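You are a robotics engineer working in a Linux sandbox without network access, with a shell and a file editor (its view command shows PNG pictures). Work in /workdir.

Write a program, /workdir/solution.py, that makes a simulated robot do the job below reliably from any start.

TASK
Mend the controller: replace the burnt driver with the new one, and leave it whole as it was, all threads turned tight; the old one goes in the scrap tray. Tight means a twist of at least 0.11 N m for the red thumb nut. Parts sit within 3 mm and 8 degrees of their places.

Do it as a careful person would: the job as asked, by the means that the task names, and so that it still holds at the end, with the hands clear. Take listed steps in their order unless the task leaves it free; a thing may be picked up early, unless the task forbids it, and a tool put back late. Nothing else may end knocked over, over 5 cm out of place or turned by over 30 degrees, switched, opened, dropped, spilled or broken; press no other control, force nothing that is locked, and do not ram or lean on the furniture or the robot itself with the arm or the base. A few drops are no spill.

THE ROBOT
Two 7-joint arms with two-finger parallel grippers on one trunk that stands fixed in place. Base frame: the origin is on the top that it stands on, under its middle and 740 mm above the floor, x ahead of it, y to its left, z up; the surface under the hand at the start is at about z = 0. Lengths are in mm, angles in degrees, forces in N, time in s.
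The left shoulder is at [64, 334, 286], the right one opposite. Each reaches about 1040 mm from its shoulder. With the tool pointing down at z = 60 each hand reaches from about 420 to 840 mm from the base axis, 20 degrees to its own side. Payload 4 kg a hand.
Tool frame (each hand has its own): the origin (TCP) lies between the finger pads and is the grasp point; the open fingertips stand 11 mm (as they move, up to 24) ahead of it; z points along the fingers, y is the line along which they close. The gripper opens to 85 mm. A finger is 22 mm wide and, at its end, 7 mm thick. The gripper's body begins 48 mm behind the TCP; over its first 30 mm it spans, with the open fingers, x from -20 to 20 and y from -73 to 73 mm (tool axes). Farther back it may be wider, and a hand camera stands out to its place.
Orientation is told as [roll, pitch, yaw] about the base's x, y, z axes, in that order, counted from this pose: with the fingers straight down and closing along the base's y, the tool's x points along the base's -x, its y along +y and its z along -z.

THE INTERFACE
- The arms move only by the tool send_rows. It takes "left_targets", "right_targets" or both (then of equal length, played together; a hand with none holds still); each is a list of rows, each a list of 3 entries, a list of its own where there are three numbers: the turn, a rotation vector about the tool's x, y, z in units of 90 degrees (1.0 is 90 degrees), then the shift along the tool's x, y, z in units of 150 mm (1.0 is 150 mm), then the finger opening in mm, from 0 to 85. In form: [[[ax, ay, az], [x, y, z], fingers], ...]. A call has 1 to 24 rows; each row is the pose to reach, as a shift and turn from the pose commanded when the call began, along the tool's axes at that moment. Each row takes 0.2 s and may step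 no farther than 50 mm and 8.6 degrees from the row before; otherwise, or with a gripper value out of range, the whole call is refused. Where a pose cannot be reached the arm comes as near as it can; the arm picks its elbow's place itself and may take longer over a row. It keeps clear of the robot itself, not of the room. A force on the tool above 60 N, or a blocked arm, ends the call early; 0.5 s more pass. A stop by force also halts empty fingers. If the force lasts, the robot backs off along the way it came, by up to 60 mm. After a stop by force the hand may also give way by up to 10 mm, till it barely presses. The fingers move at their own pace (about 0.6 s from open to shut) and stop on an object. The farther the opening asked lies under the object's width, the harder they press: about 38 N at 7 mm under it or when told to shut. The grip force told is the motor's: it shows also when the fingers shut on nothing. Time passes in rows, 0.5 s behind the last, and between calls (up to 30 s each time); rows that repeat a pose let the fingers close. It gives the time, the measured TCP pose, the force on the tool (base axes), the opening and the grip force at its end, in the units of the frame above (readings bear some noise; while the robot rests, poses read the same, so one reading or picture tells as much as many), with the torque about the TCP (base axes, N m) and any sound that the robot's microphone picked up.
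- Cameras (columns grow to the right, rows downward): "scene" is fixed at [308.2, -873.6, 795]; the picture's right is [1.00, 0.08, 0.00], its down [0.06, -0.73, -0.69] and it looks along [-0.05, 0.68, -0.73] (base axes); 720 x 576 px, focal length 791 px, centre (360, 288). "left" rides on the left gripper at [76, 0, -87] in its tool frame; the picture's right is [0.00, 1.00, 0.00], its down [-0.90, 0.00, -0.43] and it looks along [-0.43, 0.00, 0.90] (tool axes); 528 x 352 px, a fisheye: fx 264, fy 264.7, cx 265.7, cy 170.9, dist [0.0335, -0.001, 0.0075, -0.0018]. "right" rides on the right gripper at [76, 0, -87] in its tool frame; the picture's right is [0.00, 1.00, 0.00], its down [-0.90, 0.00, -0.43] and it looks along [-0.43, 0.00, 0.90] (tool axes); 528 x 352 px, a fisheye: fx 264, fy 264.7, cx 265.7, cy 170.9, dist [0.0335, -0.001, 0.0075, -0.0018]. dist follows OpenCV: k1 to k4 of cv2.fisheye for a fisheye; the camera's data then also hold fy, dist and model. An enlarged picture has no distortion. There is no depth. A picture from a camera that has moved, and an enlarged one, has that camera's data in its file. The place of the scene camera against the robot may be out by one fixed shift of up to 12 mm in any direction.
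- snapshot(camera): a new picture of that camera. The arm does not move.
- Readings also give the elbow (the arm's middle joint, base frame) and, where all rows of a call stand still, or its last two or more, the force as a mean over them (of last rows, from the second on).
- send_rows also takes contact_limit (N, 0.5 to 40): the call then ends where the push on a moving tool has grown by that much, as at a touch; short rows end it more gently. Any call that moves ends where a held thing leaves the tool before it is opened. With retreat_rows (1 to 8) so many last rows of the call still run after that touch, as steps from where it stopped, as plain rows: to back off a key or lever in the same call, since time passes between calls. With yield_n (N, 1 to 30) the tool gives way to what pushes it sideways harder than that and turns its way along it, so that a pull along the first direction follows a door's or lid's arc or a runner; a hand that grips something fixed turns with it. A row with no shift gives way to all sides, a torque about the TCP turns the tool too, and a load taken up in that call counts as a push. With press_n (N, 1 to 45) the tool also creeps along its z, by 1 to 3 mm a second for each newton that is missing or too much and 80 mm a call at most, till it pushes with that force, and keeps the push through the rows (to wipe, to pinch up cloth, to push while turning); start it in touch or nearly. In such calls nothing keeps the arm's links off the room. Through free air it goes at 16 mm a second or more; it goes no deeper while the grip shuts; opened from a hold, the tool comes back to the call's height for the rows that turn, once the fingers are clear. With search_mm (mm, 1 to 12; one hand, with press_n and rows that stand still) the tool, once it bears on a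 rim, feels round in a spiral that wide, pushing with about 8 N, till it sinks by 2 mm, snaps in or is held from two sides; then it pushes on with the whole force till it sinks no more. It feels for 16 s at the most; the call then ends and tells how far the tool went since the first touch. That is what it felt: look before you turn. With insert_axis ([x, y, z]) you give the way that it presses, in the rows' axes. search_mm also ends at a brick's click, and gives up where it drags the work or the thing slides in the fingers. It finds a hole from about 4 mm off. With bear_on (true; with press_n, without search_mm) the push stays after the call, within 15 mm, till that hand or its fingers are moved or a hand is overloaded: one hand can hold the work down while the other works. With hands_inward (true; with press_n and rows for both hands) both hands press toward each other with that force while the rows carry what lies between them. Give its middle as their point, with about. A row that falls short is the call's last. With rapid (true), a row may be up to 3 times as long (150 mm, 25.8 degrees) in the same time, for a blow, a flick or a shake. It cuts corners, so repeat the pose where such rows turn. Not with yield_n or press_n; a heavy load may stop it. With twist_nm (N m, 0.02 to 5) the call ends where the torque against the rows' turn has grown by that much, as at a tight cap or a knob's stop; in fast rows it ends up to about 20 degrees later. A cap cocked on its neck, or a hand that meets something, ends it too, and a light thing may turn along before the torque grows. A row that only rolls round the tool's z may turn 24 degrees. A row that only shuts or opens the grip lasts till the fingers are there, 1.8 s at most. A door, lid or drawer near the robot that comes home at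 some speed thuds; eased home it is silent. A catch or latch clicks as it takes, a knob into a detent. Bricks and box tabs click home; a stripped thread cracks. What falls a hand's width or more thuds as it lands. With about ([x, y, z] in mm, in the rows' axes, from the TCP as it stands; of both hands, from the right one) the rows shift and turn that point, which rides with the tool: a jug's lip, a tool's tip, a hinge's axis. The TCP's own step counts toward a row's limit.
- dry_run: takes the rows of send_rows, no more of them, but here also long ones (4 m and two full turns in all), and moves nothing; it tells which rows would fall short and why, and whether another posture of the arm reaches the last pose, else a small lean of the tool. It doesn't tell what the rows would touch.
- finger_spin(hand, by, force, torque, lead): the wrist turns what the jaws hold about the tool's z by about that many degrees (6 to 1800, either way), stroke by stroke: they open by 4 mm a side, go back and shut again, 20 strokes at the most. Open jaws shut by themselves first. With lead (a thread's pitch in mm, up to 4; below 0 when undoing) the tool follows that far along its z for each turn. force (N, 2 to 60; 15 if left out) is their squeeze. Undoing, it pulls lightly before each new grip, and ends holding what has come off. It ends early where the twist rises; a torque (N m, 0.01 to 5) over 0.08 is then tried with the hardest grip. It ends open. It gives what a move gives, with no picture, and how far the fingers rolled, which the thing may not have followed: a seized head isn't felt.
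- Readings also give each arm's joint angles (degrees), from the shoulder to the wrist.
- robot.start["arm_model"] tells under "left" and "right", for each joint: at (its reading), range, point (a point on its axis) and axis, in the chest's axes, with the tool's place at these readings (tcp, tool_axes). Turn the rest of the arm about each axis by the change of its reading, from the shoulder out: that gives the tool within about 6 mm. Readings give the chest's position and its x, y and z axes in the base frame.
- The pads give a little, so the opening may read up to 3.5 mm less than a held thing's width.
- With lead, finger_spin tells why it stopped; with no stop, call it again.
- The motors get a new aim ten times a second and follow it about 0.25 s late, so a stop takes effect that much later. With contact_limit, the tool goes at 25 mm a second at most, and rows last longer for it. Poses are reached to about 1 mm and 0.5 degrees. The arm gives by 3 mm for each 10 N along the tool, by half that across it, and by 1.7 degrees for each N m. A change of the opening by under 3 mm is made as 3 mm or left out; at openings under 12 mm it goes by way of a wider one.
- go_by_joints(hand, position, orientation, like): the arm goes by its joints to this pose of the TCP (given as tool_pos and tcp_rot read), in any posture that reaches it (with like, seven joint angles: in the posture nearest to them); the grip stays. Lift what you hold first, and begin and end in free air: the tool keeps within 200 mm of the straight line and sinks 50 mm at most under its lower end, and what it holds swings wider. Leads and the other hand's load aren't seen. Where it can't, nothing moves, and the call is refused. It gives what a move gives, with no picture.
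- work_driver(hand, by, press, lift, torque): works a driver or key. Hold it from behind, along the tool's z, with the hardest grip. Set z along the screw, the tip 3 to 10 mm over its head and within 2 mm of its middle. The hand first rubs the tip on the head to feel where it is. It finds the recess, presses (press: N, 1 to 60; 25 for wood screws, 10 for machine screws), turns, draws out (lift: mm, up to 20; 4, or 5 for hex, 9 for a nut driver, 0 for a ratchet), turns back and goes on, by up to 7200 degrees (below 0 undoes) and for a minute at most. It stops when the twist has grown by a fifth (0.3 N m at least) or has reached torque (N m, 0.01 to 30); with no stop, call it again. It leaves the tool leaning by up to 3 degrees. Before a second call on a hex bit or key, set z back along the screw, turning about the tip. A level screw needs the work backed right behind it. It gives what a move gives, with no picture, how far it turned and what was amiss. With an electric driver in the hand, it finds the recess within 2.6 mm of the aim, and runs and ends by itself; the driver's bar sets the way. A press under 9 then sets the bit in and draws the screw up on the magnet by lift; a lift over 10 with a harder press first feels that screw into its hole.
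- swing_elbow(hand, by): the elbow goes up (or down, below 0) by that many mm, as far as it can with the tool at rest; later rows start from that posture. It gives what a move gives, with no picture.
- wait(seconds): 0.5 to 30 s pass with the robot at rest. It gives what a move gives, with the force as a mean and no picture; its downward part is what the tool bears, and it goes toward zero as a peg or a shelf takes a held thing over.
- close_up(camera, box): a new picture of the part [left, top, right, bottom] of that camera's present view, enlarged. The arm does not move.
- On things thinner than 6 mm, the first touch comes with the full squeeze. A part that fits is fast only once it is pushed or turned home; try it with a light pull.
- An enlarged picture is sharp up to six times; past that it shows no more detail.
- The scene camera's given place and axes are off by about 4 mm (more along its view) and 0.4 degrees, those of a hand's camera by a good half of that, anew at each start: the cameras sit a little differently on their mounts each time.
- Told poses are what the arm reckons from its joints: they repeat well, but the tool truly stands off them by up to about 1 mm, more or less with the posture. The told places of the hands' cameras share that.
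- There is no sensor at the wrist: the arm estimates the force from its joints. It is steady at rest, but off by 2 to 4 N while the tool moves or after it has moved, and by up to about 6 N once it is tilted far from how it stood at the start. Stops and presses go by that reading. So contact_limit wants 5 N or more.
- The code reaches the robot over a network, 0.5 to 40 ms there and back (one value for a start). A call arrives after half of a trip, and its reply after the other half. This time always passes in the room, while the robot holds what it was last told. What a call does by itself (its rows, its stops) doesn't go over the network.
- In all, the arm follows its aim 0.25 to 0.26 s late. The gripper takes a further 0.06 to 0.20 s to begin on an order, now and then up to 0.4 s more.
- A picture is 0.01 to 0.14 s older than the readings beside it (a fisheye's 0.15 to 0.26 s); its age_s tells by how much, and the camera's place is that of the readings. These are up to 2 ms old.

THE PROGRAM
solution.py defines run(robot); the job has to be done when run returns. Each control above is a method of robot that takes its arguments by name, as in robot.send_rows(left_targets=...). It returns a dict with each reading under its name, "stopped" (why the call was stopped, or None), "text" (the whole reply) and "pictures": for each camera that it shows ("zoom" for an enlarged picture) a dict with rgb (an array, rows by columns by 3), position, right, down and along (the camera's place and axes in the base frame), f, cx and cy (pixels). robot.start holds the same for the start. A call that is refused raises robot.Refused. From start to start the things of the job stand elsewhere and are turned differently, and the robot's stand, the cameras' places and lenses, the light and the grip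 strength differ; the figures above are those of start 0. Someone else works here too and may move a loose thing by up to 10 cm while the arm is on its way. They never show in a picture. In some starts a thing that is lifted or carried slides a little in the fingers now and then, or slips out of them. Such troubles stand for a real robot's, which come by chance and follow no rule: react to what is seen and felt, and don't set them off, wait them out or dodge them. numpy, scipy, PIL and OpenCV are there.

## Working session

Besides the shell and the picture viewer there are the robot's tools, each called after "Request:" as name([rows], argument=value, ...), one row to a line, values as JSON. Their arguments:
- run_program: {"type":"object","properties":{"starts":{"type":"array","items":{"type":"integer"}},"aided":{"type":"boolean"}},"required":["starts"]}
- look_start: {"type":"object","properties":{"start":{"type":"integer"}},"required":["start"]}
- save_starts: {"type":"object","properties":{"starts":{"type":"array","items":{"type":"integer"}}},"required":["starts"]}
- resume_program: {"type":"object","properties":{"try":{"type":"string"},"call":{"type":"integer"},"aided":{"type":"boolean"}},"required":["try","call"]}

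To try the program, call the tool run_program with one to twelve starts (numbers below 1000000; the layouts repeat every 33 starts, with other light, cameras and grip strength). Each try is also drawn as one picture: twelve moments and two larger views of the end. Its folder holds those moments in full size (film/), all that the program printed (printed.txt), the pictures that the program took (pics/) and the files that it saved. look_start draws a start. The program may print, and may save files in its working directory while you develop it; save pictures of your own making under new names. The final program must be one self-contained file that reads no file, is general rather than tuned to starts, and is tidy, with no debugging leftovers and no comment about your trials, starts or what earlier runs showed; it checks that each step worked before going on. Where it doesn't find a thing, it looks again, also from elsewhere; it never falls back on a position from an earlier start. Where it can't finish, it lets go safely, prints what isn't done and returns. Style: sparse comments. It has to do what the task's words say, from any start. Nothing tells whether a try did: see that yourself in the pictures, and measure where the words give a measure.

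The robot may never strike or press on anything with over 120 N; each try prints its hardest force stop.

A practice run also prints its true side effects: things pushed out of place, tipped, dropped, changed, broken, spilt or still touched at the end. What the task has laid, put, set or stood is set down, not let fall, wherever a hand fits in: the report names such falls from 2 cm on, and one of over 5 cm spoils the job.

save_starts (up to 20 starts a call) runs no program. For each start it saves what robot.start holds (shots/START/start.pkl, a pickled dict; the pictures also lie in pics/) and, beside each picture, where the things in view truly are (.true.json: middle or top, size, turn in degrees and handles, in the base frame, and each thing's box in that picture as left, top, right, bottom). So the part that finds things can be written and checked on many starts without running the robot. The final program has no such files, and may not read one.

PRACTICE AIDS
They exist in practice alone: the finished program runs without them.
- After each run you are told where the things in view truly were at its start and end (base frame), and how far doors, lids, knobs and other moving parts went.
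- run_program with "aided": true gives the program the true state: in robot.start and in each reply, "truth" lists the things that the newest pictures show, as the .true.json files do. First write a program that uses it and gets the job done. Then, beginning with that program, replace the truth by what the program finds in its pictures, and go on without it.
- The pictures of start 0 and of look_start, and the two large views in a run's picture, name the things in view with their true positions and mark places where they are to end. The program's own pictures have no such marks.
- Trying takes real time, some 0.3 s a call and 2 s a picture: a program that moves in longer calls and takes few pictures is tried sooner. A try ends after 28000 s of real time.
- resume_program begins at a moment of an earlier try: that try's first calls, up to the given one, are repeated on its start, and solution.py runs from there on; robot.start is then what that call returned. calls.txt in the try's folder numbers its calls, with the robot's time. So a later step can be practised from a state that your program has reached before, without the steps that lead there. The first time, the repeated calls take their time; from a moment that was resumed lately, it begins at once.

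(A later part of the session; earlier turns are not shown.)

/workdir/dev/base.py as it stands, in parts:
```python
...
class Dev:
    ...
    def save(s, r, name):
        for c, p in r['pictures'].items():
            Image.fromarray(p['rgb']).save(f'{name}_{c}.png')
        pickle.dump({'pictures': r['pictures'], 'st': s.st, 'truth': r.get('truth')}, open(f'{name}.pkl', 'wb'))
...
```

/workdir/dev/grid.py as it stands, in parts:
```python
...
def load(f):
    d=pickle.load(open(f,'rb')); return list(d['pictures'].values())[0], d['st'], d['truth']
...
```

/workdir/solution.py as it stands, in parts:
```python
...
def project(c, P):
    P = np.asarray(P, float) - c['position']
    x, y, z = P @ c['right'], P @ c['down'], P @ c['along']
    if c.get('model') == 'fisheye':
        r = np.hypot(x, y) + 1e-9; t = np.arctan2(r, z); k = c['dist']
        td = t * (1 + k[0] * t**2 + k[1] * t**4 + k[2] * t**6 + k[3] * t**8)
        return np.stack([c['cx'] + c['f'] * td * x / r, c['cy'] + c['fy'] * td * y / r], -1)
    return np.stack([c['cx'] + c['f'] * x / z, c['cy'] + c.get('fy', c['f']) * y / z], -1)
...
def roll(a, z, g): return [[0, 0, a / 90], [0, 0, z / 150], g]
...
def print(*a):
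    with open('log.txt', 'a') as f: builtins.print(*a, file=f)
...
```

```bash
cd /workdir
cat > src/1_basics.py <<'E'
"""Mend the controller: open it, swap the burnt driver for the new one, close it again.

Lengths are in mm, angles in degrees. A hand's frame has its origin between the
fingertips and its z pointing back up the fingers; a part's has it under its middle.
"""
import itertools

import cv2
import numpy as np
from scipy.spatial.transform import Rotation

UP = np.array([0.0, 0.0, 1.0])
TOOL_AXES = np.diag([-1.0, 1.0, -1.0])
TCP = np.array([0.0, 0.0, 20.0])

# The controller, with its front toward -y.
STUD_X = 56.0
SOCKETS_X = (-32.0, 0.0, 32.0)
HOOD_SEAT, DRIVER_SEAT, NUT_SEAT = 16.0, 23.0, 56.0
THREAD_PITCH, THREAD_LENGTH = 0.8, 4.7


class Trouble(Exception):
    """A step did not work out."""


def spin(rotvec):
    return Rotation.from_rotvec(rotvec, degrees=True).as_matrix()


def rotvec_of(matrix):
    return Rotation.from_matrix(matrix).as_rotvec(degrees=True)


def wrap(angle, period=360):
    return (angle + period / 2) % period - period / 2


def length(v):
    return np.linalg.norm(v, axis=-1)


def bearing(v):
    return np.degrees(np.arctan2(v[..., 1], v[..., 0]))


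def heading(angle):
    a = np.radians(angle)
    return np.stack([np.cos(a), np.sin(a), 0 * a], -1)


def ramp(value, low, high):
    return np.clip((value - low) / (high - low), 0, 1)


def lattice(xs, ys, zs):
    return np.array(list(itertools.product(*map(np.atleast_1d, (xs, ys, zs)))), float)


def drum(x, y, zs, radius, n=24):
    ring = radius * heading(np.arange(n) * 360 / n)
    return np.vstack([ring + (x, y, z) for z in np.atleast_1d(zs)])


class Frame:
    """A place and orientation; calling it maps its own points outward."""

    def __init__(self, p, R=np.eye(3)):
        self.p, self.R = np.array(p, float), np.array(R, float)

    def __call__(self, points):
        return np.asarray(points, float) @ self.R.T + self.p

    def __matmul__(self, other):
        return Frame(self(other.p), self.R @ other.R)

    def inverse(self):
        return Frame(-self.p @ self.R, self.R.T)

    def shifted(self, by):
        return Frame(self.p + by, self.R)

    @property
    def yaw(self):
        return float(bearing(self.R[:, 0]))

    @property
    def tilt(self):
        return float(np.degrees(np.arccos(np.clip(self.R[2, 2], -1, 1))))


def level(x, y, z=0.0, yaw=0.0):
    return Frame((x, y, z), spin(yaw * UP))


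def apart(a, b):
    return float(length(a.p[:2] - b.p[:2]))
E
cat > src/2_views.py <<'E'
class View:
    """A picture, the camera that took it, and what of it the robot hides."""

    def __init__(self, picture, camera=None):
        self.rgb = picture["rgb"]
        axes = np.array([picture[k] for k in ("right", "down", "along")], float).T
        self.camera = camera or Frame(picture["position"], axes)
        self.focal = np.array([picture["f"], picture.get("fy", picture["f"])], float)
        self.centre = np.array([picture["cx"], picture["cy"]], float)
        self.fisheye = picture["dist"] if picture.get("model") == "fisheye" else None
        self.size = np.array(self.rgb.shape[1::-1])
        self.clear = np.ones(self.rgb.shape[:2], np.float32)
        self.colours = None

    def bent(self, angle):
        return angle * np.polyval([*self.fisheye[::-1], 1], angle ** 2)

    def pixels(self, local):
        across = length(local[..., :2]) + 1e-9
        if self.fisheye is None:
            scale = 1 / np.maximum(local[..., 2], 0.05 * across)
        else:
            scale = self.bent(np.minimum(np.arctan2(across, local[..., 2]), 1.6)) / across
        return self.centre + self.focal * local[..., :2] * scale[..., None]

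    def project(self, points):
        return self.pixels(self.camera.inverse()(points))

    def at_height(self, pixel, z):
        flat = (np.asarray(pixel, float) - self.centre) / self.focal
        if self.fisheye is not None:
            angles = np.linspace(0, 1.5, 300)
            radius = length(flat) + 1e-9
            flat = flat * (np.tan(np.interp(radius, self.bent(angles), angles)) / radius)[..., None]
        ray = flat @ self.camera.R[:, :2].T + self.camera.R[:, 2]
        return self.camera.p + ray * ((z - self.camera.p[2]) / np.minimum(ray[..., 2], -0.05))[..., None]

    def scale(self, point):
        """Pixels to a millimetre there."""
        local = self.camera.inverse()(point)
        return self.focal[0] / max(local[2] if self.fisheye is None else length(local), 1)

    def outline(self, points):
        return cv2.convexHull(self.project(points).astype(np.float32))[:, 0]

    def hide(self, points):
        if self.camera.inverse()(points)[:, 2].max() > 0:
            cv2.fillConvexPoly(self.clear, self.outline(points).astype(np.int32), 0)

    def colour(self, name):
        """How much each pixel, from 0 to 1, has that colour."""
        if self.colours is None:
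            self.colours = colour_maps(self.rgb, self.clear)
        return self.colours[name]


def colour_maps(rgb, clear):
    smooth = cv2.GaussianBlur(rgb.astype(np.float32), (0, 0), 0.8)
    r, g, b = np.moveaxis(np.log(smooth + 10), -1, 0)
    light = smooth.max(-1)
    light = light / np.percentile(light[clear > 0] if clear.any() else light, 70)
    greenish = cv2.GaussianBlur(g - (r + b) / 2, (0, 0), 1.0)
    maps = {
        "red": ramp(r - np.maximum(g, b), 0.25, 0.55) * ramp(g - b, 0.5, 0.35),
        "purple": ramp(np.minimum(r, b) - g, 0.04, 0.2) * ramp(b - g, 0.1, 0.3) * ramp(b - r, -0.2, -0.05),
        "yellow": ramp(np.minimum(r, g) - b, 0.22, 0.42) * ramp(r - g, -0.15, -0.05) * ramp(light, 0.35, 0.6),
        "blue": ramp(b - r, 0.25, 0.55) * ramp(g - r, 0.0, 0.15),
        "green": ramp(g - np.maximum(r, b), 0.2, 0.4),
        "table": ramp(greenish, 0.06, 0.1) * ramp(greenish, 0.32, 0.24) * ramp(light, 0.25, 0.4),
        "light": np.log(light + 0.1),
    }
    plain = 1 - np.maximum.reduce([maps[k] for k in ("red", "purple", "yellow", "blue", "green", "table")])
    maps["pale"] = plain * ramp(light, 0.6, 0.85)
    maps["dark"] = plain * ramp(light, 0.8, 0.55)
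    return {name: image.astype(np.float32) for name, image in maps.items()}


def sample(image, pixels):
    grid = (pixels - 0.5).astype(np.float32).reshape(len(pixels), -1, 2)
    return cv2.remap(image, grid[..., 0], grid[..., 1], cv2.INTER_LINEAR).reshape(pixels.shape[:-1])


def blobs(view, colour, z):
    """Patches of a colour, as their place at height z and their area in mm2."""
    mask = (view.colour(colour) > 0.5).astype(np.uint8)
    mask = cv2.morphologyEx(mask, cv2.MORPH_CLOSE, np.ones((3, 3), np.uint8))
    _, _, stats, middles = cv2.connectedComponentsWithStats(mask)
    found = []
    for count, middle in zip(stats[1:, cv2.CC_STAT_AREA], middles[1:]):
        if count >= 10:
            place = view.at_height(middle + 0.5, z)
            found.append((place, count / view.scale(place) ** 2))
    return found


def floor_grid(centre, span, step, z=0.0):
    ticks = np.arange(-round(span / step), round(span / step) + 1) * step
    x, y = np.meshgrid(centre[0] + ticks, centre[1] + ticks, indexing="ij")
    return np.stack([x, y, np.full(x.shape, z)], -1)


def votes(views, colour, points):
    """+1 where the points show the colour, -1 where they show another, 0 where unseen."""
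    total = seen = 0
    for view in views:
        pixels = view.project(points)
        clear = sample(view.clear, pixels)
        total = total + clear * (2 * sample(view.colour(colour), pixels) - 1)
        seen = seen + clear
    return total / np.maximum(seen, 1)


def sweep(views, pattern, centre, span, step, yaws):
    """Tries a pattern of coloured points at every place and yaw; gives the best with its score."""
    pad = int(max(length(points[:, :2]).max() for points, _, _ in pattern) / step) + 2
    n = 2 * round(span / step) + 1
    layers = {}
    for points, colour, _ in pattern:
        for z in set(points[:, 2]):
            if (colour, z) not in layers:
                grid = floor_grid(centre, (n // 2 + pad) * step, step, centre[2] + z)
                layers[colour, z] = votes(views, colour, grid)
    whole = sum(abs(weight) for _, _, weight in pattern)
    best = (None, -2.0)
    for yaw in yaws:
        score = np.zeros((n, n), np.float32)
        turn = spin(yaw * UP).T / step
        for points, colour, weight in pattern:
            cells = np.rint(points @ turn).astype(int) + pad
            part = sum(layers[colour, z][i:i + n, j:j + n] for (i, j, _), z in zip(cells, points[:, 2]))
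            score += part * (weight / len(points) / whole)
        i, j = np.unravel_index(cv2.GaussianBlur(score, (0, 0), 0.7).argmax(), score.shape)
        if score[i, j] > best[1]:
            place = centre + step * np.array([i - n // 2, j - n // 2, 0])
            best = (level(*place, yaw), float(score[i, j]))
    return best


def match(views, pattern, centre, span, yaws, step=5):
    rough, _ = sweep(views, pattern, np.asarray(centre, float), span, step, yaws)
    return sweep(views, pattern, rough.p, 2 * step, 1.5, rough.yaw + np.arange(-6, 6.1, 1))


def edge_probes(view, parts, frame):
    """Points along the outlines of convex parts: place in the part, pixel, outward normal, part."""
    found = []
    hulls = [view.outline(frame(points)) for points, _ in parts]
    for k, (points, colour) in enumerate(parts):
        if colour is None:
            continue
        ring = points[cv2.convexHull(view.project(frame(points)).astype(np.float32))[:, 0]]
        for a, b in zip(ring, np.roll(ring, -1, 0)):
            ends = view.project(frame([a, b]))
            n = int(np.clip(length(ends[1] - ends[0]) / 7, 1, 24))
            local = a + (b - a) * ((np.arange(n) + 1) / (n + 1))[:, None]
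            pixel = view.project(frame(local))
            along = view.project(frame(local + (b - a) * 0.01)) - pixel
            normal = along[:, ::-1] * (1, -1) / (length(along)[:, None] + 1e-12)
            for row in zip(local, pixel, normal):
                outside = tuple(row[1] + row[2])
                covers = (hull for m, hull in enumerate(hulls) if m < k or m > k and parts[m][1] == colour != "light")
                if all(cv2.pointPolygonTest(hull, outside, False) < 0 for hull in covers):
                    found.append((*row, k))
    return [np.array(column) for column in zip(*found)]


def edge_offsets(view, colour, pixel, normal, reach):
    """How far out along each normal the colour ends; NaN where it shows no end, and whether in view."""
    steps = np.arange(-np.ceil(reach) - 2, np.ceil(reach) + 2.1, 0.5)
    line = pixel[:, None] + normal[:, None] * steps[:, None]
    values = sample(view.colour("light" if colour == "shade" else colour), line)
    clear = sample(view.clear, line) > 0.99
    fall = (values[:, :-8] - values[:, 8:]) * (clear[:, :-8] & clear[:, 8:])
    fall = {"shade": -fall, "light": 2 * np.abs(fall)}.get(colour, fall)
    steps = steps[4:-4]
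    peak = (np.minimum(fall, 0.6 + 0.2 * fall) * (1 - 0.3 * np.abs(steps) / steps[-1])).argmax(1)
    near = np.maximum(fall, 0) ** 3 * (np.abs(steps - steps[peak, None]) <= 2.5)
    offset = (near * steps).sum(1) / (near.sum(1) + 1e-12)
    return np.where(fall.max(1) > 0.25, offset, np.nan), clear[:, len(clear[0]) // 2]


def fit(view, parts, guess, freedom, reaches=(4, 2.5, 1.5, 0.8, 0.6)):
    """Pulls a model's outlines onto the picture's edges; gives its frame and the share of them that agree.

    Parts are convex, listed from front to back. Freedom is how far the guess may be
    off along and about the base's axes; reaches are the search ranges, round by round.
    """
    frame, moved, share = guess, np.zeros(6), 0.0
    freedom = np.asarray(freedom, float)
    if freedom.ndim == 1:
        freedom = np.diag(freedom)
    scale = view.scale(guess.p)
    for reach in reaches:
        reach = max(reach * scale, 2.0)
        probes = edge_probes(view, parts, frame)
        if not probes:
            return frame, 0.0
        local, pixel, normal, index = probes
        offset, seen = np.zeros(len(local)), np.zeros(len(local), bool)
        for k in set(index):
            own = index == k
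            offset[own], seen[own] = edge_offsets(view, parts[k][1], pixel[own], normal[own], reach)
        good = seen & np.isfinite(offset)
        if good.sum() < 8:
            return frame, 0.0
        world, pixel, normal, offset = frame(local[good]), pixel[good], normal[good], offset[good]
        slope = np.stack([((view.project(world + 0.01 * e) - pixel) * normal).sum(1) * 100 for e in np.eye(3)], 1)
        slope = np.hstack([slope, np.radians(np.cross(world - frame.p, slope))]) @ freedom
        noise, step = max(0.4 * scale, 1.5), np.zeros(6)
        for width in (1.0, 0.6, 0.4, 0.3):
            weight = 1 / (1 + ((offset - slope @ step) / (width * reach)) ** 2) ** 2 / noise ** 2
            step = np.linalg.solve((slope.T * weight) @ slope + np.eye(6), (slope.T * weight) @ offset - moved)
        moved += step
        change = freedom @ step
        frame = Frame(frame.p + change[:3], spin(change[3:]) @ frame.R)
        agree = np.abs(offset - slope @ step) < max(0.6 * scale, 1.3)
        share = agree.sum() / max(seen.sum(), 0.3 * len(seen))
    return frame, float(share)
E
cat > src/3_models.py <<'E'
def on_leaflet(marks):
    return np.array([(x, -94 + 0.53 * z, z) for x, z, *_ in marks], float)


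# Patterns, for finding things from afar: points, their colour and their weight.
LEAFLET_PATTERN = [
    (on_leaflet([(-164, 89), (-107, 71), (-83, 115), (-33, 97), (32, 76), (90, 61), (177, 61)]), "red", 1.5),
    (on_leaflet([(-21, 200), (-1, 195), (19, 190)]), "purple", 0.5),
    (on_leaflet([(-160, 160), (-130, 145), (-100, 150), (134, 61), (100, 35), (170, 35), (25, 35)]), "pale", -1),
    (on_leaflet(lattice(np.linspace(-198, 198, 8), (15, 135, 215), 0)), "pale", 2),
    (lattice(np.linspace(-200, 200, 7), -108, 0), "table", 1),
]
HOOD_TOP = lattice((-64, -40, -26, 26, 40, 64), (-22, 22), 40)
FAN = np.vstack([drum(0, 0, 40, 13, 6), drum(0, 0, 40, 5, 3)])
HOOD_PATTERN = [
    (HOOD_TOP, "pale", 2), (drum(0, 0, 40, 24, 8), "pale", 1), (FAN, "dark", 2),
    (np.vstack([lattice((-50, 50), (-50, 50), 0), lattice((-90, 90), (-15, 15), 0)]), "pale", -1),
]
TERMINALS = lattice((-39, -32, -25, -7, 0, 7, 25, 32, 39), 39.5, 22)
CLOSED_PATTERN = [
    (np.vstack([drum(x, 0, 66, 5, 3) for x in (-STUD_X, STUD_X)]), "red", 2),
    (HOOD_TOP + HOOD_SEAT * UP, "pale", 2), (FAN + HOOD_SEAT * UP, "dark", 1),
    (lattice((-72, -58, 58, 72), (-37, 37), 12), "dark", 1), (TERMINALS, "green", 0.5),
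    (TERMINALS * (1, -1, 1), "green", -0.5),
]
OPEN_PATTERN = [
    (TERMINALS, "green", 2), (lattice((-48, 48), (-14, -6, 2), 21), "blue", 1),
    (lattice(SOCKETS_X, (-3, 6), 35), "purple", 1),
    (np.vstack([lattice((-72, 72), (-35, 0, 35), 16), lattice((-40, 0, 40), -36, 16)]), "dark", 1),
]
TRAY_PATTERN = [
    (np.vstack([lattice((-50, 0, 50), (-38, 0, 38), 26), lattice((-45, 45), (-33, 33), 4)]), "red", 1),
    (np.vstack([lattice((-63, 63), (-30, 0, 30), (0, 28)), lattice((-40, 0, 40), (-51, 51), (0, 28))]), "red", -1),
]

# Outlines, for measuring things from near: convex parts and the colour that ends at their edge.
NUT_PARTS = [(drum(0, 0, (0, 13), 10.2), "red")]
HOOD_PARTS = [(drum(0, 0, 40, 19.4, 48), "shade"), (lattice((-68, 68), (-28, 28), 40), "light")]
HOLE_PARTS = [(drum(x, 0, 40, 3.25), "shade") for x in (-STUD_X, STUD_X)]
DRIVER_BOARD = lattice((-10.5, 10.5), (-13, 13), (6, 8))
HEAT_SINK = lattice((-7, 7), (-4, 10), (8, 22))
TRIMMER = drum(0, -8.5, (8, 12), 3, 16)


def driver_parts(colour, frame, view):
    body = [(HEAT_SINK, colour), (DRIVER_BOARD, colour)]
    eye = frame.inverse()(view.camera.p)
    body.insert(2 if eye[2] < 8 else 0 if eye[1] < -4 else 1, (TRIMMER, "yellow"))
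    return body


def board_parts(filled):
    """The open controller, with drivers in the sockets at these x."""
    drivers = [(part + (x, 0, DRIVER_SEAT), None) for x in filled for part in (HEAT_SINK, DRIVER_BOARD, TRIMMER)]
    sockets = [(lattice((x - 12, x + 12), (-14, 14), (21, 30)), None) for x in SOCKETS_X]
    dots = [(drum(x, -18, 21, 2.4, 16), "yellow") for x in SOCKETS_X]
    terminals = [(lattice((x - 11, x + 11), (31.5, 40.5), (16, 26)), "green") for x in SOCKETS_X]
    return drivers + sockets + dots + terminals + [(lattice((-61.5, 61.5), (-21.5, 21.5), 21), "blue")]
E
cat > src/4_arm.py <<'E'
UPPER_ARM, FOREARM, WRIST = 420.8, 314.4, 329.5
NEAREST, FARTHEST = 246.5, 731.0
TWIST_LIMIT = 163


def hand_balls(opening):
    """Spheres (x, y, z, radius) that cover a hand, in its frame."""
    half = opening / 2
    pairs = [(0, half + 5, 7, 12), (0, half + 10, 28, 14), (0, half + 16, 55, 18), (0, 42, 82, 24), (-55, 25, 185, 32)]
    middle = [(0, 0, 95, 38), (-82, 0, 114, 26), (52, 0, 117, 26)] + [(0, 0, z, 45) for z in range(135, 340, 48)]
    return np.array(middle + pairs + [(x, -y, z, r) for x, y, z, r in pairs], float)


def hand_blocks(opening):
    """Convex pieces of a hand that its own camera looks past."""
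    half, tip = opening / 2, 20 - np.interp(opening, (0, 15, 30, 60, 85), (23.7, 24.2, 23.5, 18.6, 10.9))
    side = [lattice((-11.7, 11.7), (half - 0.3, half + 7.5), (tip - 0.7, tip + 38)),
            lattice((-12, 12), (half + 5, half + 17), (tip + 7, tip + 40)),
            np.vstack([lattice((-19, 19), (half - 1, half + 24), tip + 36), lattice((-19, 19), (5, 45 + half), 70)])]
    return side + [block * (1, -1, 1) for block in side] + [lattice((-25, 25), (-45, 45), (66, 100))]


def chain(a, b, radius, n):
    t = np.linspace(0, 1, n)[:, None]
    points = np.asarray(a, float)[..., None, :] * (1 - t) + np.asarray(b, float)[..., None, :] * t
    return np.concatenate([points, np.full((*points.shape[:-1], 1), radius)], -1)


class Arm:
    """One arm with its hand and camera. A stance is (x, y, z, yaw, pitch) of the hand."""

    def __init__(self, robot, side):
        self.robot, self.side, self.reply = robot, side, robot.start
        chest = Frame(robot.start["chest position"], np.transpose(robot.start["chest axes"]))
        joints = chest(robot.start["arm_model"][side]["point"])
        self.shoulder = np.array([*joints[0, :2], joints[1, 2]])
        self.frame = self.measured()
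        self.order = min(self.read("opening"), 85.0)
        self.load = None
        self.lens = View(robot.start["pictures"][side])
        self.mount = self.frame.inverse() @ self.lens.camera
        self.mount.R = spin(rotvec_of(self.mount.R))
        self.calibrated = False

    def read(self, name):
        return self.reply[f"{self.side}_{name}"]

    def measured(self):
        R = Rotation.from_euler("xyz", self.read("tcp_rot"), degrees=True).as_matrix()
        return Frame(np.array(self.read("tool_pos")) - R @ TCP, R)

    @property
    def stance(self):
        return stance_of(self.frame)

    def posture(self, stances):
        """Hand axes, leaning a little where the reach needs it, and that lean."""
        R = Rotation.from_euler("ZY", stances[:, 3:], degrees=True).as_matrix()
        wrist = stances[:, :3] + WRIST * R[:, :, 2] - self.shoulder
        radius = length(wrist[:, :2])
        low, high = (np.sqrt(np.maximum(r ** 2 - wrist[:, 2] ** 2, 0)) for r in (NEAREST, FARTHEST))
        lean = np.degrees((np.clip(radius, np.maximum(low, 170), high) - radius) / WRIST)
        return spin(heading(bearing(wrist) + 90) * lean[:, None]) @ R, np.abs(lean)

    def frame_at(self, stance):
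        return Frame(stance[:3], self.posture(np.array([stance], float))[0][0])

    def polar(self, stances):
        """(bearing, radius, z, twist of the wrist, pitch) about the arm's foot."""
        out = stances[..., :2] - self.shoulder[:2]
        twist = wrap(stances[..., 3] - bearing(out) - 180)
        return np.stack([bearing(out), length(out), stances[..., 2], twist, stances[..., 4]], -1)

    def unpolar(self, polars):
        turn, radius, z, twist, pitch = polars.T
        place = self.shoulder + radius[:, None] * heading(turn)
        return np.stack([place[:, 0], place[:, 1], z, turn + twist + 180, pitch], -1)

    def elbow_circle(self, wrists):
        span = np.clip(length(wrists - self.shoulder), 150, UPPER_ARM + FOREARM - 1)[..., None]
        axis = (wrists - self.shoulder) / length(wrists - self.shoulder)[..., None]
        out = (UPPER_ARM ** 2 - FOREARM ** 2 + span ** 2) / (2 * span)
        aside = heading(bearing(axis) + 90) * np.sqrt(UPPER_ARM ** 2 - out ** 2)
        return self.shoulder + out * axis, np.cross(axis, aside), aside

    def link_balls(self, wrists, elbows):
        return np.concatenate([chain(self.shoulder, elbows, 58, 7)[..., 2:, :], chain(elbows, wrists, 52, 6)], -2)

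    def balls(self):
        """Spheres that cover the arm as it stands."""
        hand = hand_balls(self.read("opening"))
        hand[:, :3] = self.frame(hand[:, :3])
        elbow = np.array(self.read("elbow"))
        return np.vstack([hand, chain(self.shoulder, elbow, 58, 9), chain(elbow, self.frame(WRIST * UP), 52, 7)])

    def elbow_aside(self):
        """How far the elbow has swung out of the upright plane, as an angle and a distance."""
        middle, top, aside = self.elbow_circle(self.frame(WRIST * UP))
        out = np.array(self.read("elbow")) - middle
        return abs(np.degrees(np.arctan2(out @ aside, out @ top))), abs(out @ aside) / length(aside)

    def raise_elbow(self, beyond=22):
        for _ in range(2):
            angle, distance = self.elbow_aside()
            if angle < beyond or distance < 40:
                return
            try:
                self.reply = self.robot.swing_elbow(hand=self.side, by=250)
            except self.robot.Refused:
                return

    def send(self, frames, orders=None, **options):
        """Plays one row for each frame; gives why the call stopped early, if it did."""
        orders = orders or [self.order] * len(frames)
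        tool = Frame(self.frame(TCP), self.frame.R @ TOOL_AXES).inverse()
        rows = [[(rotvec_of(tool.R @ f.R @ TOOL_AXES) / 90).tolist(), (tool(f(TCP)) / 150).tolist(), float(order)]
                for f, order in zip(frames, orders)]
        self.reply = self.robot.send_rows(**{f"{self.side}_targets": rows}, **options)
        self.order = orders[-1]
        stopped = self.reply["stopped"]
        self.frame = self.measured() if stopped or "press_n" in options else frames[-1]
        return stopped

    def settle(self, gain=0.5):
        """In free air: draws the reckoned pose toward the noisy reading."""
        now = self.measured()
        shift, turn = now.p - self.frame.p, rotvec_of(now.R @ self.frame.R.T)
        if length(shift) > 2 or length(turn) > 1.5:
            gain = 1.0
        self.frame = Frame(self.frame.p + gain * shift, spin(gain * turn) @ self.frame.R)

    def line(self, goal, step=30.0, order=None, **options):
        """Goes straight to a frame."""
        start = self.frame
        shift, turn = goal.p - start.p, rotvec_of(goal.R @ start.R.T)
        n = int(np.ceil(max(length(shift) / step, length(turn) / 8, 1)))
        frames = [Frame(start.p + shift * t, spin(turn * t) @ start.R) for t in np.arange(1, n + 1) / n]
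        self.order = self.order if order is None else order
        for first in range(0, n, 20):
            if stopped := self.send(frames[first:first + 20], **options):
                return stopped
        return None

    def rise(self, by, step=30.0, **options):
        return self.line(self.frame.shifted(by * UP), step, **options)

    def fingers(self, order):
        self.send([self.frame], [order])
        return self.read("opening")

    def picture(self, points=None, border=8):
        """The whole view, or the part of it round these points enlarged."""
        camera = self.frame @ self.mount
        if points is None:
            view = View(self.robot.snapshot(camera=self.side)["pictures"][self.side], camera)
        else:
            pixels = self.lens.pixels(camera.inverse()(points))
            low, high = pixels.min(0), pixels.max(0)
            half = np.clip((high - low).max() / 2 + border, 44, self.lens.size.min() / 2 - 1)
            middle = np.clip((low + high) / 2, half, self.lens.size - half)
            box = [int(v) for v in (*(middle - half), *(middle + half))]
            view = View(self.robot.close_up(camera=self.side, box=box)["pictures"]["zoom"], camera)
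        for block in hand_blocks(self.read("opening")):
            view.hide(self.frame(block))
        return view


def stance_of(frame):
    return np.array([*frame.p, bearing(frame.R[:, 1]) - 90, np.degrees(np.arctan2(-frame.R[2, 0], frame.R[2, 2]))])
E
cat > dev/build.py <<'E'
import glob,sys
src='\n\n'.join(open(f).read().rstrip('\n')+'\n' for f in sorted(glob.glob('/workdir/src/*.py')))
open('/workdir/dev/sol.py','w').write(src)
if len(sys.argv)>1:
    if sys.argv[1]!='final':
        for f in sys.argv[1:]: src+='\n\n'+open(f'/workdir/dev/{f}.py').read()
    open('/workdir/solution.py','w').write(src)
E
cat > dev/t1.py <<'E'
import sys,pickle,json,glob,time; sys.path.insert(0,'dev')
from sol import *
class Rb: pass
def truth(s):
    T={}
    for f in glob.glob(f'shots/{s}/pics/*.true.json'):
        for t in json.load(open(f))['things']:
            if 'centre' in t: T[t['name']]=t
    return T
for s in ([int(a) for a in sys.argv[1:]] or range(33)):
    if s in (6,20): continue
    rb=Rb(); rb.start=pickle.load(open(f'shots/{s}/start.pkl','rb')); T=truth(s)
    arms=[Arm(rb,h) for h in('left','right')]
    v=View(rb.start['pictures']['scene'])
    balls=np.vstack([a.balls() for a in arms]+[chain(a.shoulder*(1,1,0.1),a.shoulder,52,7) for a in arms]+[chain((-10,0,115),(-150,0,725),22,30),chain((-70,0,95),(40,0,95),32,6),[(0,0,35,48)]])
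    for b in balls:
        if length(b[:3]-v.camera.p)>b[3]+30: v.hide(b[:3]+b[3]*np.vstack([drum(0,0,0,1,10),drum(0,0,(-.7,.7),.7,8),UP,-UP]))
    out=f'{s:2d}'; t0=time.time()
    for name,pat,yaws,step in (('leaflet',LEAFLET_PATTERN,np.arange(0,360,4),8),('plotter controller',CLOSED_PATTERN,np.arange(0,360,8),5),('scrap tray',TRAY_PATTERN,np.arange(0,180,10),6)):
        f,sc=match([v],pat,(150,0,0),650,yaws,step)
        t=T.get(name)
        out+=f' |{name[:4]} {sc:.2f} '+(f'd{length(f.p[:2]-t["centre"][:2]):4.0f} a{wrap(f.yaw-t["yaw"],180 if "tray" in name else 360):4.0f}' if t else f'{f.p[0]:.0f} {f.p[1]:.0f} {f.yaw:.0f}')
    t=T['driver']; bl=sorted((round(length(p[:2]-t['centre'][:2])),round(a)) for p,a in blobs(v,'purple',13))
    print(out,bl[:1],f'{time.time()-t0:.1f}s')
E
python3 dev/build.py && python3 dev/t1.py
```

```text
 0 |leaf 0.81 d  10 a  -1 |plot 0.69 d   9 a-178 |scra 0.79 d   6 a  -1 [(6, 443)] 0.4s
 1 |leaf 0.68 -224 150 102 |plot 0.69 d  17 a-178 |scra 0.75 d  20 a   2 [(22, 356)] 0.4s
 2 |leaf 0.65 d  13 a  -1 |plot 0.78 d  12 a   1 |scra 0.69 d  12 a   4 [(14, 317)] 0.4s
 3 |leaf 0.75 d  10 a  -0 |plot 0.92 d   6 a  -0 |scra 0.69 d   5 a   0 [(4, 386)] 0.4s
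 4 |leaf 0.83 d  14 a   0 |plot 0.80 d   8 a   1 |scra 0.79 d   9 a  -2 [(8, 428)] 0.4s
 5 |leaf 0.85 d  13 a   0 |plot 0.52 d  12 a-178 |scra 0.79 d   9 a  -2 [(9, 341)] 0.3s
 7 |leaf 0.62 -212 -4 107 |plot 0.61 d   4 a-178 |scra 0.37 38 140 104 [(11, 180)] 0.3s
 8 |leaf 0.70 -183 -72 90 |plot 0.69 d   7 a   0 |scra 0.29 128 63 45 [(10, 369)] 0.4s
 9 |leaf 0.99 d  17 a  -1 |plot 0.83 d  13 a  -1 |scra 0.49 d  11 a  -1 [(546, 89)] 0.4s
10 |leaf 0.57 -248 -98 80 |plot 0.65 d   5 a 177 |scra 0.71 28 124 92 [(6, 387)] 0.4s
11 |leaf 0.93 d  17 a   1 |plot 0.92 d  12 a   0 |scra 0.60 d  10 a   5 [(13, 342)] 0.4s
12 |leaf 0.69 d  14 a   0 |plot 0.83 d   8 a   3 |scra 0.77 d   4 a   0 [(9, 399)] 0.4s
13 |leaf 0.77 d  13 a  -1 |plot 0.67 d   9 a-180 |scra 0.87 d   9 a   4 [(10, 385)] 0.4s
14 |leaf 0.72 d  12 a  -2 |plot 0.70 d  10 a   1 |scra 0.82 d  11 a  -4 [(21, 44)] 0.3s
15 |leaf 0.32 d  10 a   1 |plot 0.64 d   4 a 178 |scra 0.83 d   2 a   0 [(1, 423)] 0.3s
16 |leaf 0.61 d   3 a   1 |plot 0.65 d   6 a  -3 |scra 0.79 d   5 a  -4 [(6, 393)] 0.3s
17 |leaf 0.74 d   9 a  -2 |plot 0.63 d  12 a   0 |scra 0.87 d   3 a   2 [(4, 122)] 0.3s
18 |leaf 0.80 d  22 a   1 |plot 0.85 d  19 a-180 |scra 0.62 d  13 a   4 [(11, 359)] 0.4s
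19 |leaf 0.57 d  21 a  -1 |plot 0.83 d  17 a  -2 |scra 0.68 d  10 a   2 [(12, 390)] 0.4s
21 |leaf 0.94 d  20 a  -1 |plot 0.79 d  14 a 179 |scra 0.60 d  28 a  32 [(16, 304)] 0.4s
22 |leaf 0.75 d  12 a  -2 |plot 0.70 d   8 a  -2 |scra 0.36 d   6 a  -1 [(593, 143)] 0.4s
23 |leaf 0.69 d   8 a   0 |plot 0.91 d   7 a   0 |scra 0.76 d  10 a   0 [(10, 378)] 0.4s
24 |leaf 0.72 d   7 a  -1 |plot 0.81 d  10 a-179 |scra 0.74 d   5 a   2 [(3, 456)] 0.4s
25 |leaf 0.59 d   5 a   0 |plot 0.90 d   8 a  -1 |scra 0.80 d   3 a   0 [(6, 397)] 0.4s
26 |leaf 0.85 -261 240 95 |plot 0.63 d  12 a 177 |scra 0.25 16 231 154 [(12, 376)] 0.4s
27 |leaf 0.89 d   8 a  -1 |plot 0.70 d   4 a  -3 |scra 0.79 d   8 a   1 [(3, 392)] 0.4s
28 |leaf 0.96 d   6 a  -1 |plot 0.90 d   4 a  -2 |scra 0.86 d   7 a  -2 [(2, 438)] 0.4s
29 |leaf 0.90 d  12 a  -0 |plot 0.71 d   8 a 178 |scra 0.52 d  10 a   2 [(13, 363)] 0.4s
30 |leaf 0.72 d  14 a  -1 |plot 0.63 d  11 a-179 |scra 0.67 d  10 a   0 [(10, 433)] 0.4s
31 |leaf 0.99 d   9 a  -2 |plot 0.71 d   7 a-179 |scra 0.59 d   7 a  -1 [(7, 369)] 0.4s
32 |leaf 0.83 d   4 a   0 |plot 0.63 d   5 a-180 |scra 0.79 d   3 a   1 [(6, 445)] 0.4s
```

```bash
cd /workdir && cat > src/5_room.py <<'E'
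TRAVEL_HEIGHT, REST_HEIGHT = 110.0, 370.0
CELL = 6
BALL = np.vstack([drum(0, 0, 0, 1, 10), drum(0, 0, (-0.7, 0.7), 0.7, 8), UP, -UP])
CAMERA_POST = np.vstack([chain((-10, 0, 115), (-150, 0, 725), 23, 26), chain((-100, 0, 790), (-160, 0, 780), 65, 2),
                         chain((-85, 14, 95), (52, 14, 95), 18, 9), chain((-85, -14, 95), (52, -14, 95), 18, 9),
                         chain((0, 0, 15), (0, 0, 55), 46, 3)])
LEAFLET = np.vstack([lattice((-210, 210), (-96, 100), 0), lattice((-210, 210), 48, 268)])


def outside(*depths):
    """Distance from a convex body, given how far beyond each of its faces a point lies."""
    depths = np.stack(depths, -1)
    return length(np.maximum(depths, 0)) + np.minimum(depths.max(-1), 0)


def gap_between(balls, others):
    low, high = balls[..., :3].min((0, 1)) - 200, balls[..., :3].max((0, 1)) + 200
    gap = np.full(len(balls), 200.0)
    for other in others[((others[:, :3] > low) & (others[:, :3] < high)).all(1)]:
        gap = np.minimum(gap, (length(balls[..., :3] - other[:3]) - balls[..., 3]).min(1) - other[3])
    return gap


class Room:
    """What stands round the arms: where the table is bare and where a hand may go."""

    def __init__(self, arms, things):
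        self.arms, self.things = arms, things
        self.fixed = np.vstack([CAMERA_POST] + [chain(a.shoulder * (1, 1, 0.05), a.shoulder, 53, 9) for a in arms])
        self.cells = floor_grid((150, 0), 900, CELL)
        self.table, self.bare, self.seen = (np.zeros(self.cells.shape[:2], bool) for _ in range(3))
        self.visited = np.vstack([self.fixed] + [arm.balls() for arm in arms])
        self.leaflet = self.walls = self.rim = None
        self.random = np.random.default_rng(0)

    def mask_robot(self, view, viewer=None):
        for ball in np.vstack([self.fixed] + [arm.balls() for arm in self.arms if arm is not viewer]):
            if view.camera.inverse()(ball[:3])[2] > ball[3]:
                view.hide(ball[:3] + ball[3] * BALL)
        return view

    def note(self, view):
        """Adds a wide view to the map of the table."""
        vote = votes([view], "table", self.cells)
        vote[length(self.cells - view.camera.p) > 3 * view.camera.p[2]] = 0
        self.seen |= vote != 0
        self.table |= cv2.morphologyEx((vote > 0.3).astype(np.uint8), cv2.MORPH_OPEN, np.ones((3, 3))) > 0
        self.bare = self.table & (vote > -0.6)
        _, labels, stats, _ = cv2.connectedComponentsWithStats(self.table.astype(np.uint8))
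        wide = self.cells[self.table & (stats[labels, cv2.CC_STAT_AREA] > 150)]
        feet = [arm.shoulder for arm in self.arms] + [np.zeros(3)]
        self.rim = cv2.convexHull(np.vstack([wide, *feet])[:, :2].astype(np.float32))[:, 0]
        self.place_walls()

    def place_walls(self):
        """A wall may stand anywhere behind the leaflet, beyond the table seen so far."""
        angles = np.arange(0, 360, 15) if self.leaflet is None else self.leaflet.yaw + 90 + np.arange(-21, 22, 3)
        normals = heading(angles)
        reached = (self.visited[:, :3] @ normals.T + self.visited[:, 3:] + 15).max(0)
        self.walls = normals, np.maximum((self.rim @ normals[:, :2].T).max(0), reached)

    def on_table(self, point, margin=0):
        return cv2.pointPolygonTest(self.rim, (float(point[0]), float(point[1])), True) > margin

    def bare_spots(self, radius, mover):
        """Places with that much bare table round them, and how much more they have."""
        free = self.bare.copy()
        for thing in self.things:
            if thing is not mover and thing.frame is not None:
                free &= (np.abs(thing.frame.inverse()(self.cells)[..., :2]) > thing.size[:2] / 2 + 12).any(-1)
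        spare = cv2.distanceTransform(free.astype(np.uint8), cv2.DIST_L2, 5)[::3, ::3] * CELL - radius
        return self.cells[::3, ::3][spare > 0], spare[spare > 0]

    def clearance(self, arm, stances, opening, load=None, lean=8.0, swing=25.0, others=False, beside=None):
        """The room left round the arm at each stance; below zero it cannot go there."""
        stances = np.atleast_2d(stances)
        R, leaning = arm.posture(stances)
        own = hand_balls(opening) if load is None else np.vstack([hand_balls(opening), load.balls])
        hand = np.tile(own, (len(R), 1, 1))
        hand[..., :3] = stances[:, None, :3] + np.einsum("nij,mj->nmi", R, own[:, :3])
        wrists = stances[:, :3] + WRIST * R[:, :, 2]
        middle, top, aside = arm.elbow_circle(wrists)
        angle = np.radians(swing) * np.ones((len(R), 1))
        links = [arm.link_balls(wrists, middle + top * np.cos(a) + aside * np.sin(a)) for a in (angle, -angle)]
        whole = np.concatenate([hand] + links, 1)
        points, radii = whole[..., :3], whole[..., 3]
        gaps = [(lean - leaning) * 8, (TWIST_LIMIT - np.abs(arm.polar(stances)[:, 3])) * 2,
                (168 - np.abs(arm.polar(stances)[:, 0])) * 2, gap_between(hand, self.fixed),
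                gap_between(arm.link_balls(wrists, middle + top), CAMERA_POST),
                ((self.walls[1] - points @ self.walls[0].T).min(-1) - radii).min(1) - 10]
        if self.leaflet is None:
            gaps.append((points[..., 2] - radii).min(1) - 280)
        else:
            x, y, z = np.moveaxis(self.leaflet.inverse()(points), -1, 0)
            slant = np.maximum.reduce([(-96 - y + 0.53 * z) / 1.132, (y - 100 + 0.19 * z) / 1.018, z - 268])
            gaps.append((outside(np.abs(x) - 210, slant) - radii).min(1) - 10)
        if others:
            gaps += [gap_between(whole, other.balls()) - 10 for other in self.arms if other is not arm]
        for thing in self.things if beside else ():
            if thing is not beside and thing.frame is not None:
                depths = np.abs(thing.frame.inverse()(hand[..., :3]) - thing.size * UP / 2) - thing.size / 2
                gaps.append((outside(*np.moveaxis(depths, -1, 0)) - hand[..., 3]).min(1) + 3)
        return np.min(gaps, 0)

    def route(self, arm, goal, opening):
        """Stances, a row apart, that lead round the arm's foot and over the work to the goal."""
        first, last = arm.polar(arm.stance), arm.polar(goal)

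        def lifted(polar, z):
            return np.array([*polar[:2], max(polar[2], z), *polar[3:]])

        def rows(corners):
            path = [corners[0][None]]
            for a, b in zip(corners, corners[1:]):
                turn, out, up, twist, pitch = b - a
                travel = length(np.array([np.radians(turn) * max(a[1], b[1]), out, up]))
                n = int(np.ceil(max(travel / 36, np.hypot(turn + twist, pitch) / 7.2, abs(twist) / 11) - 0.01))
                path.append(np.linspace(a, b, n + 1)[1:])
            return arm.unpolar(np.vstack(path))

        plans = []
        for z in (TRAVEL_HEIGHT, 200, 330, max(first[2], last[2], TRAVEL_HEIGHT)):
            a, b = lifted(first, z), lifted(last, z)
            mixes = itertools.product((0, 1), (0, 1), (0.5,), (0, 0.5, 1), (0.5,))
            vias = [(a + b) / 2] + [a + (b - a) * mix for mix in mixes]
            for _ in range(25):
                via = a + (b - a) * self.random.random(5) + self.random.normal(size=5) * (12, 90, 0, 45, 0)
                vias.append(np.clip(via, (-165, 230, 0, -155, -90), (165, 700, 500, 155, 90)))
            plans += [rows([first, a, via, b, last]) for via in vias]
        ends = self.clearance(arm, [arm.stance, goal], opening, arm.load, others=True)
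        best, best_slack = None, -np.inf
        for path in sorted(plans, key=len):
            fine = np.repeat(path, 2, 0)
            fine = (fine[1:] + fine[:-1]) / 2
            room = self.clearance(arm, fine, opening, arm.load, others=True)
            count = np.arange(len(fine))
            slack = (room - np.minimum(12, np.minimum(ends[0] + count, ends[1] + count[::-1]))).min()
            if slack > -2:
                return path[1:]
            if slack > best_slack and room.min() > min(0, ends.min()) - 3:
                best, best_slack = path[1:], slack
        if best is None:
            raise Trouble(f"the {arm.side} arm has no clear way there")
        return best

    def lookouts(self, arm, points):
        """Stances from which the hand's camera sees these points, with the share that each sees."""
        polars = self.random.uniform((-150, 200, 210, -140, 0), (150, 640, 360, 140, 0), (2500, 5))
        stances = arm.unpolar(polars)
        stances = stances[length(stances[:, None, :2] - points[:, :2]).min(1) < 260][:500]
        if len(stances):
            stances = stances[self.clearance(arm, stances, 85, lean=4) > 25]
        shares = []
        for stance in stances:
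            camera = level(*stance[:4]) @ arm.mount
            pixels = arm.lens.pixels(camera.inverse()(points)) / arm.lens.size
            rays, balls = points - camera.p, self.fixed[:, :3] - camera.p
            nearest = rays[:, None] * np.clip(rays @ balls.T / length(rays)[:, None] ** 2, 0, 1)[..., None]
            unblocked = (length(nearest - balls) > self.fixed[:, 3] + 8).all(1)
            inside = ((pixels > (0.12, 0.05)) & (pixels < (0.88, 0.58))).all(1)
            shares.append((unblocked * inside * ramp(length(rays), 1100, 300)).mean())
        return stances, np.array(shares)
E
python3 - <<'E'
import re
p='/workdir/src/2_views.py'; s=open(p).read()
s=s.replace('''        "light": np.log(light + 0.1),
''','''        "light": np.log(light + 0.1),
''')
s=s.replace('''    maps["dark"] = plain * ramp(light, 0.8, 0.55)
''','''    maps["dark"] = plain * ramp(light, 0.8, 0.55)
    maps["shade"], maps["any"] = -maps["light"], 2 * maps["light"]
''')
s=s.replace('''view.colour("light" if colour == "shade" else colour)''','view.colour(colour)')
s=s.replace('''    fall = {"shade": -fall, "light": 2 * np.abs(fall)}.get(colour, fall)
''','''    fall = np.abs(fall) if colour == "any" else fall
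''')
s=s.replace('parts[m][1] == colour != "light")','parts[m][1] == colour)')
open(p,'w').write(s)
p='/workdir/src/3_models.py'; s=open(p).read()
s=s.replace('(-28, 28), 40), "light")]','(-28, 28), 40), "any")]')
s+='''

def pad_parts(side, opening):
    """The grey flank of one finger's pad, in the hand's frame."""
    return [(lattice(-11, side * (opening / 2 + np.array([0.8, 5.7])), (-4, 30.5)), "light")]
'''
open(p,'w').write(s)
E
cat > dev/ov.py <<'E'
import sys,pickle; sys.path.insert(0,'/workdir/dev')
from sol import *
from PIL import Image
np.set_printoptions(precision=2,suppress=True,linewidth=200)
def overlay(v,parts,f,text=''):
    im=v.rgb.copy(); im[v.clear<.5]=(im[v.clear<.5]*.7+(0,0,60)).astype(np.uint8)
    if f is not None:
        pr=edge_probes(v,parts,f)
        if pr:
            for u in pr[1]: cv2.circle(im,(int((u[0]-.5)*4),int((u[1]-.5)*4)),5,(0,255,255),-1,cv2.LINE_AA,2)
    cv2.putText(im,text,(3,16),0,.55,(255,255,0),1); return im
def sheet(ims,cols=4,w=440,out='/workdir/pics/m.jpg'):
    ims=[cv2.resize(i,(w,int(i.shape[0]*w/i.shape[1])),interpolation=cv2.INTER_AREA) for i in ims]; h=max(i.shape[0] for i in ims)
    M=np.zeros((-(-len(ims)//cols)*h,cols*w,3),np.uint8)
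    for k,i in enumerate(ims): M[k//cols*h:k//cols*h+i.shape[0],k%cols*w:k%cols*w+w]=i
    Image.fromarray(M).save(out,quality=88)
E
cat > dev/t2.py <<'E'
from ov import *
import glob
ims=[]
def go(f,name,pf,z,fr=(5,5,2,0,0,5)):
    d=pickle.load(open(f,'rb')); v=View(list(d['pictures'].values())[0])
    ts=[t for t in d['truth'] if t['name']==name and 'centre' in t]; t=min(ts,key=lambda t:length(v.project(t['centre'])-v.size/2))
    g=level(*t['centre'][:2],z,t['yaw']); parts=pf(g,v); r,sh=fit(v,parts,g,fr); print(f[5:],r.p-g.p,round(r.yaw-g.yaw,1),round(sh,2))
    ims.append(overlay(v,parts,r,f[5:]))
for f in sorted(glob.glob('runs/004_start0/hz_drv*.pkl'))[:2]: go(f,'driver',lambda g,v:driver_parts('purple',g,v),0)
go('runs/011_start25/nz0.pkl','red thumb nut',lambda g,v:NUT_PARTS,56)
go('runs/006_start25/hz_hood.pkl','fan hood',lambda g,v:HOOD_PARTS,16)
for f in ('006_start25/hz_open1','006_start25/hz_open2','009_start25/a4'): go(f'runs/{f}.pkl','plotter controller',lambda g,v:board_parts(SOCKETS_X),0)
d=pickle.load(open('runs/011_start9/f_left.pkl','rb')); v=View(d['pictures']['zoom']); H=Frame(np.array(d['st']['left_tool_pos'])-TCP)
parts=pad_parts(1,0); r,sh=fit(v,parts,H,(3,3,3,0,0,0)); print(r.p-H.p,sh); ims.append(overlay(v,parts,r))
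sheet(ims)
E
python3 dev/build.py && python3 dev/t2.py
```

```text
Traceback (most recent call last):
  File "/workdir/dev/t2.py", line 9, in <module>
    for f in sorted(glob.glob('runs/004_start0/hz_drv*.pkl'))[:2]: go(f,'driver',lambda g,v:driver_parts('purple',g,v),0)
                                                                   ~~^^^^^^^^^^^^^^^^^^^^^^^^^^^^^^^^^^^^^^^^^^^^^^^^^^^^
  File "/workdir/dev/t2.py", line 7, in go
    g=level(*t['centre'][:2],z,t['yaw']); parts=pf(g,v); r,sh=fit(v,parts,g,fr); print(f[5:],r.p-g.p,round(r.yaw-g.yaw,1),round(sh,2))
                                                              ~~~^^^^^^^^^^^^^^
  File "/workdir/dev/sol.py", line 295, in fit
    probes = edge_probes(view, parts, frame)
  File "/workdir/dev/sol.py", line 251, in edge_probes
    ring = points[cv2.convexHull(view.project(frame(points)).astype(np.float32))[:, 0]]
           ~~~~~~^^^^^^^^^^^^^^^^^^^^^^^^^^^^^^^^^^^^^^^^^^^^^^^^^^^^^^^^^^^^^^^^^^^^^^
IndexError: arrays used as indices must be of integer (or boolean) type
```

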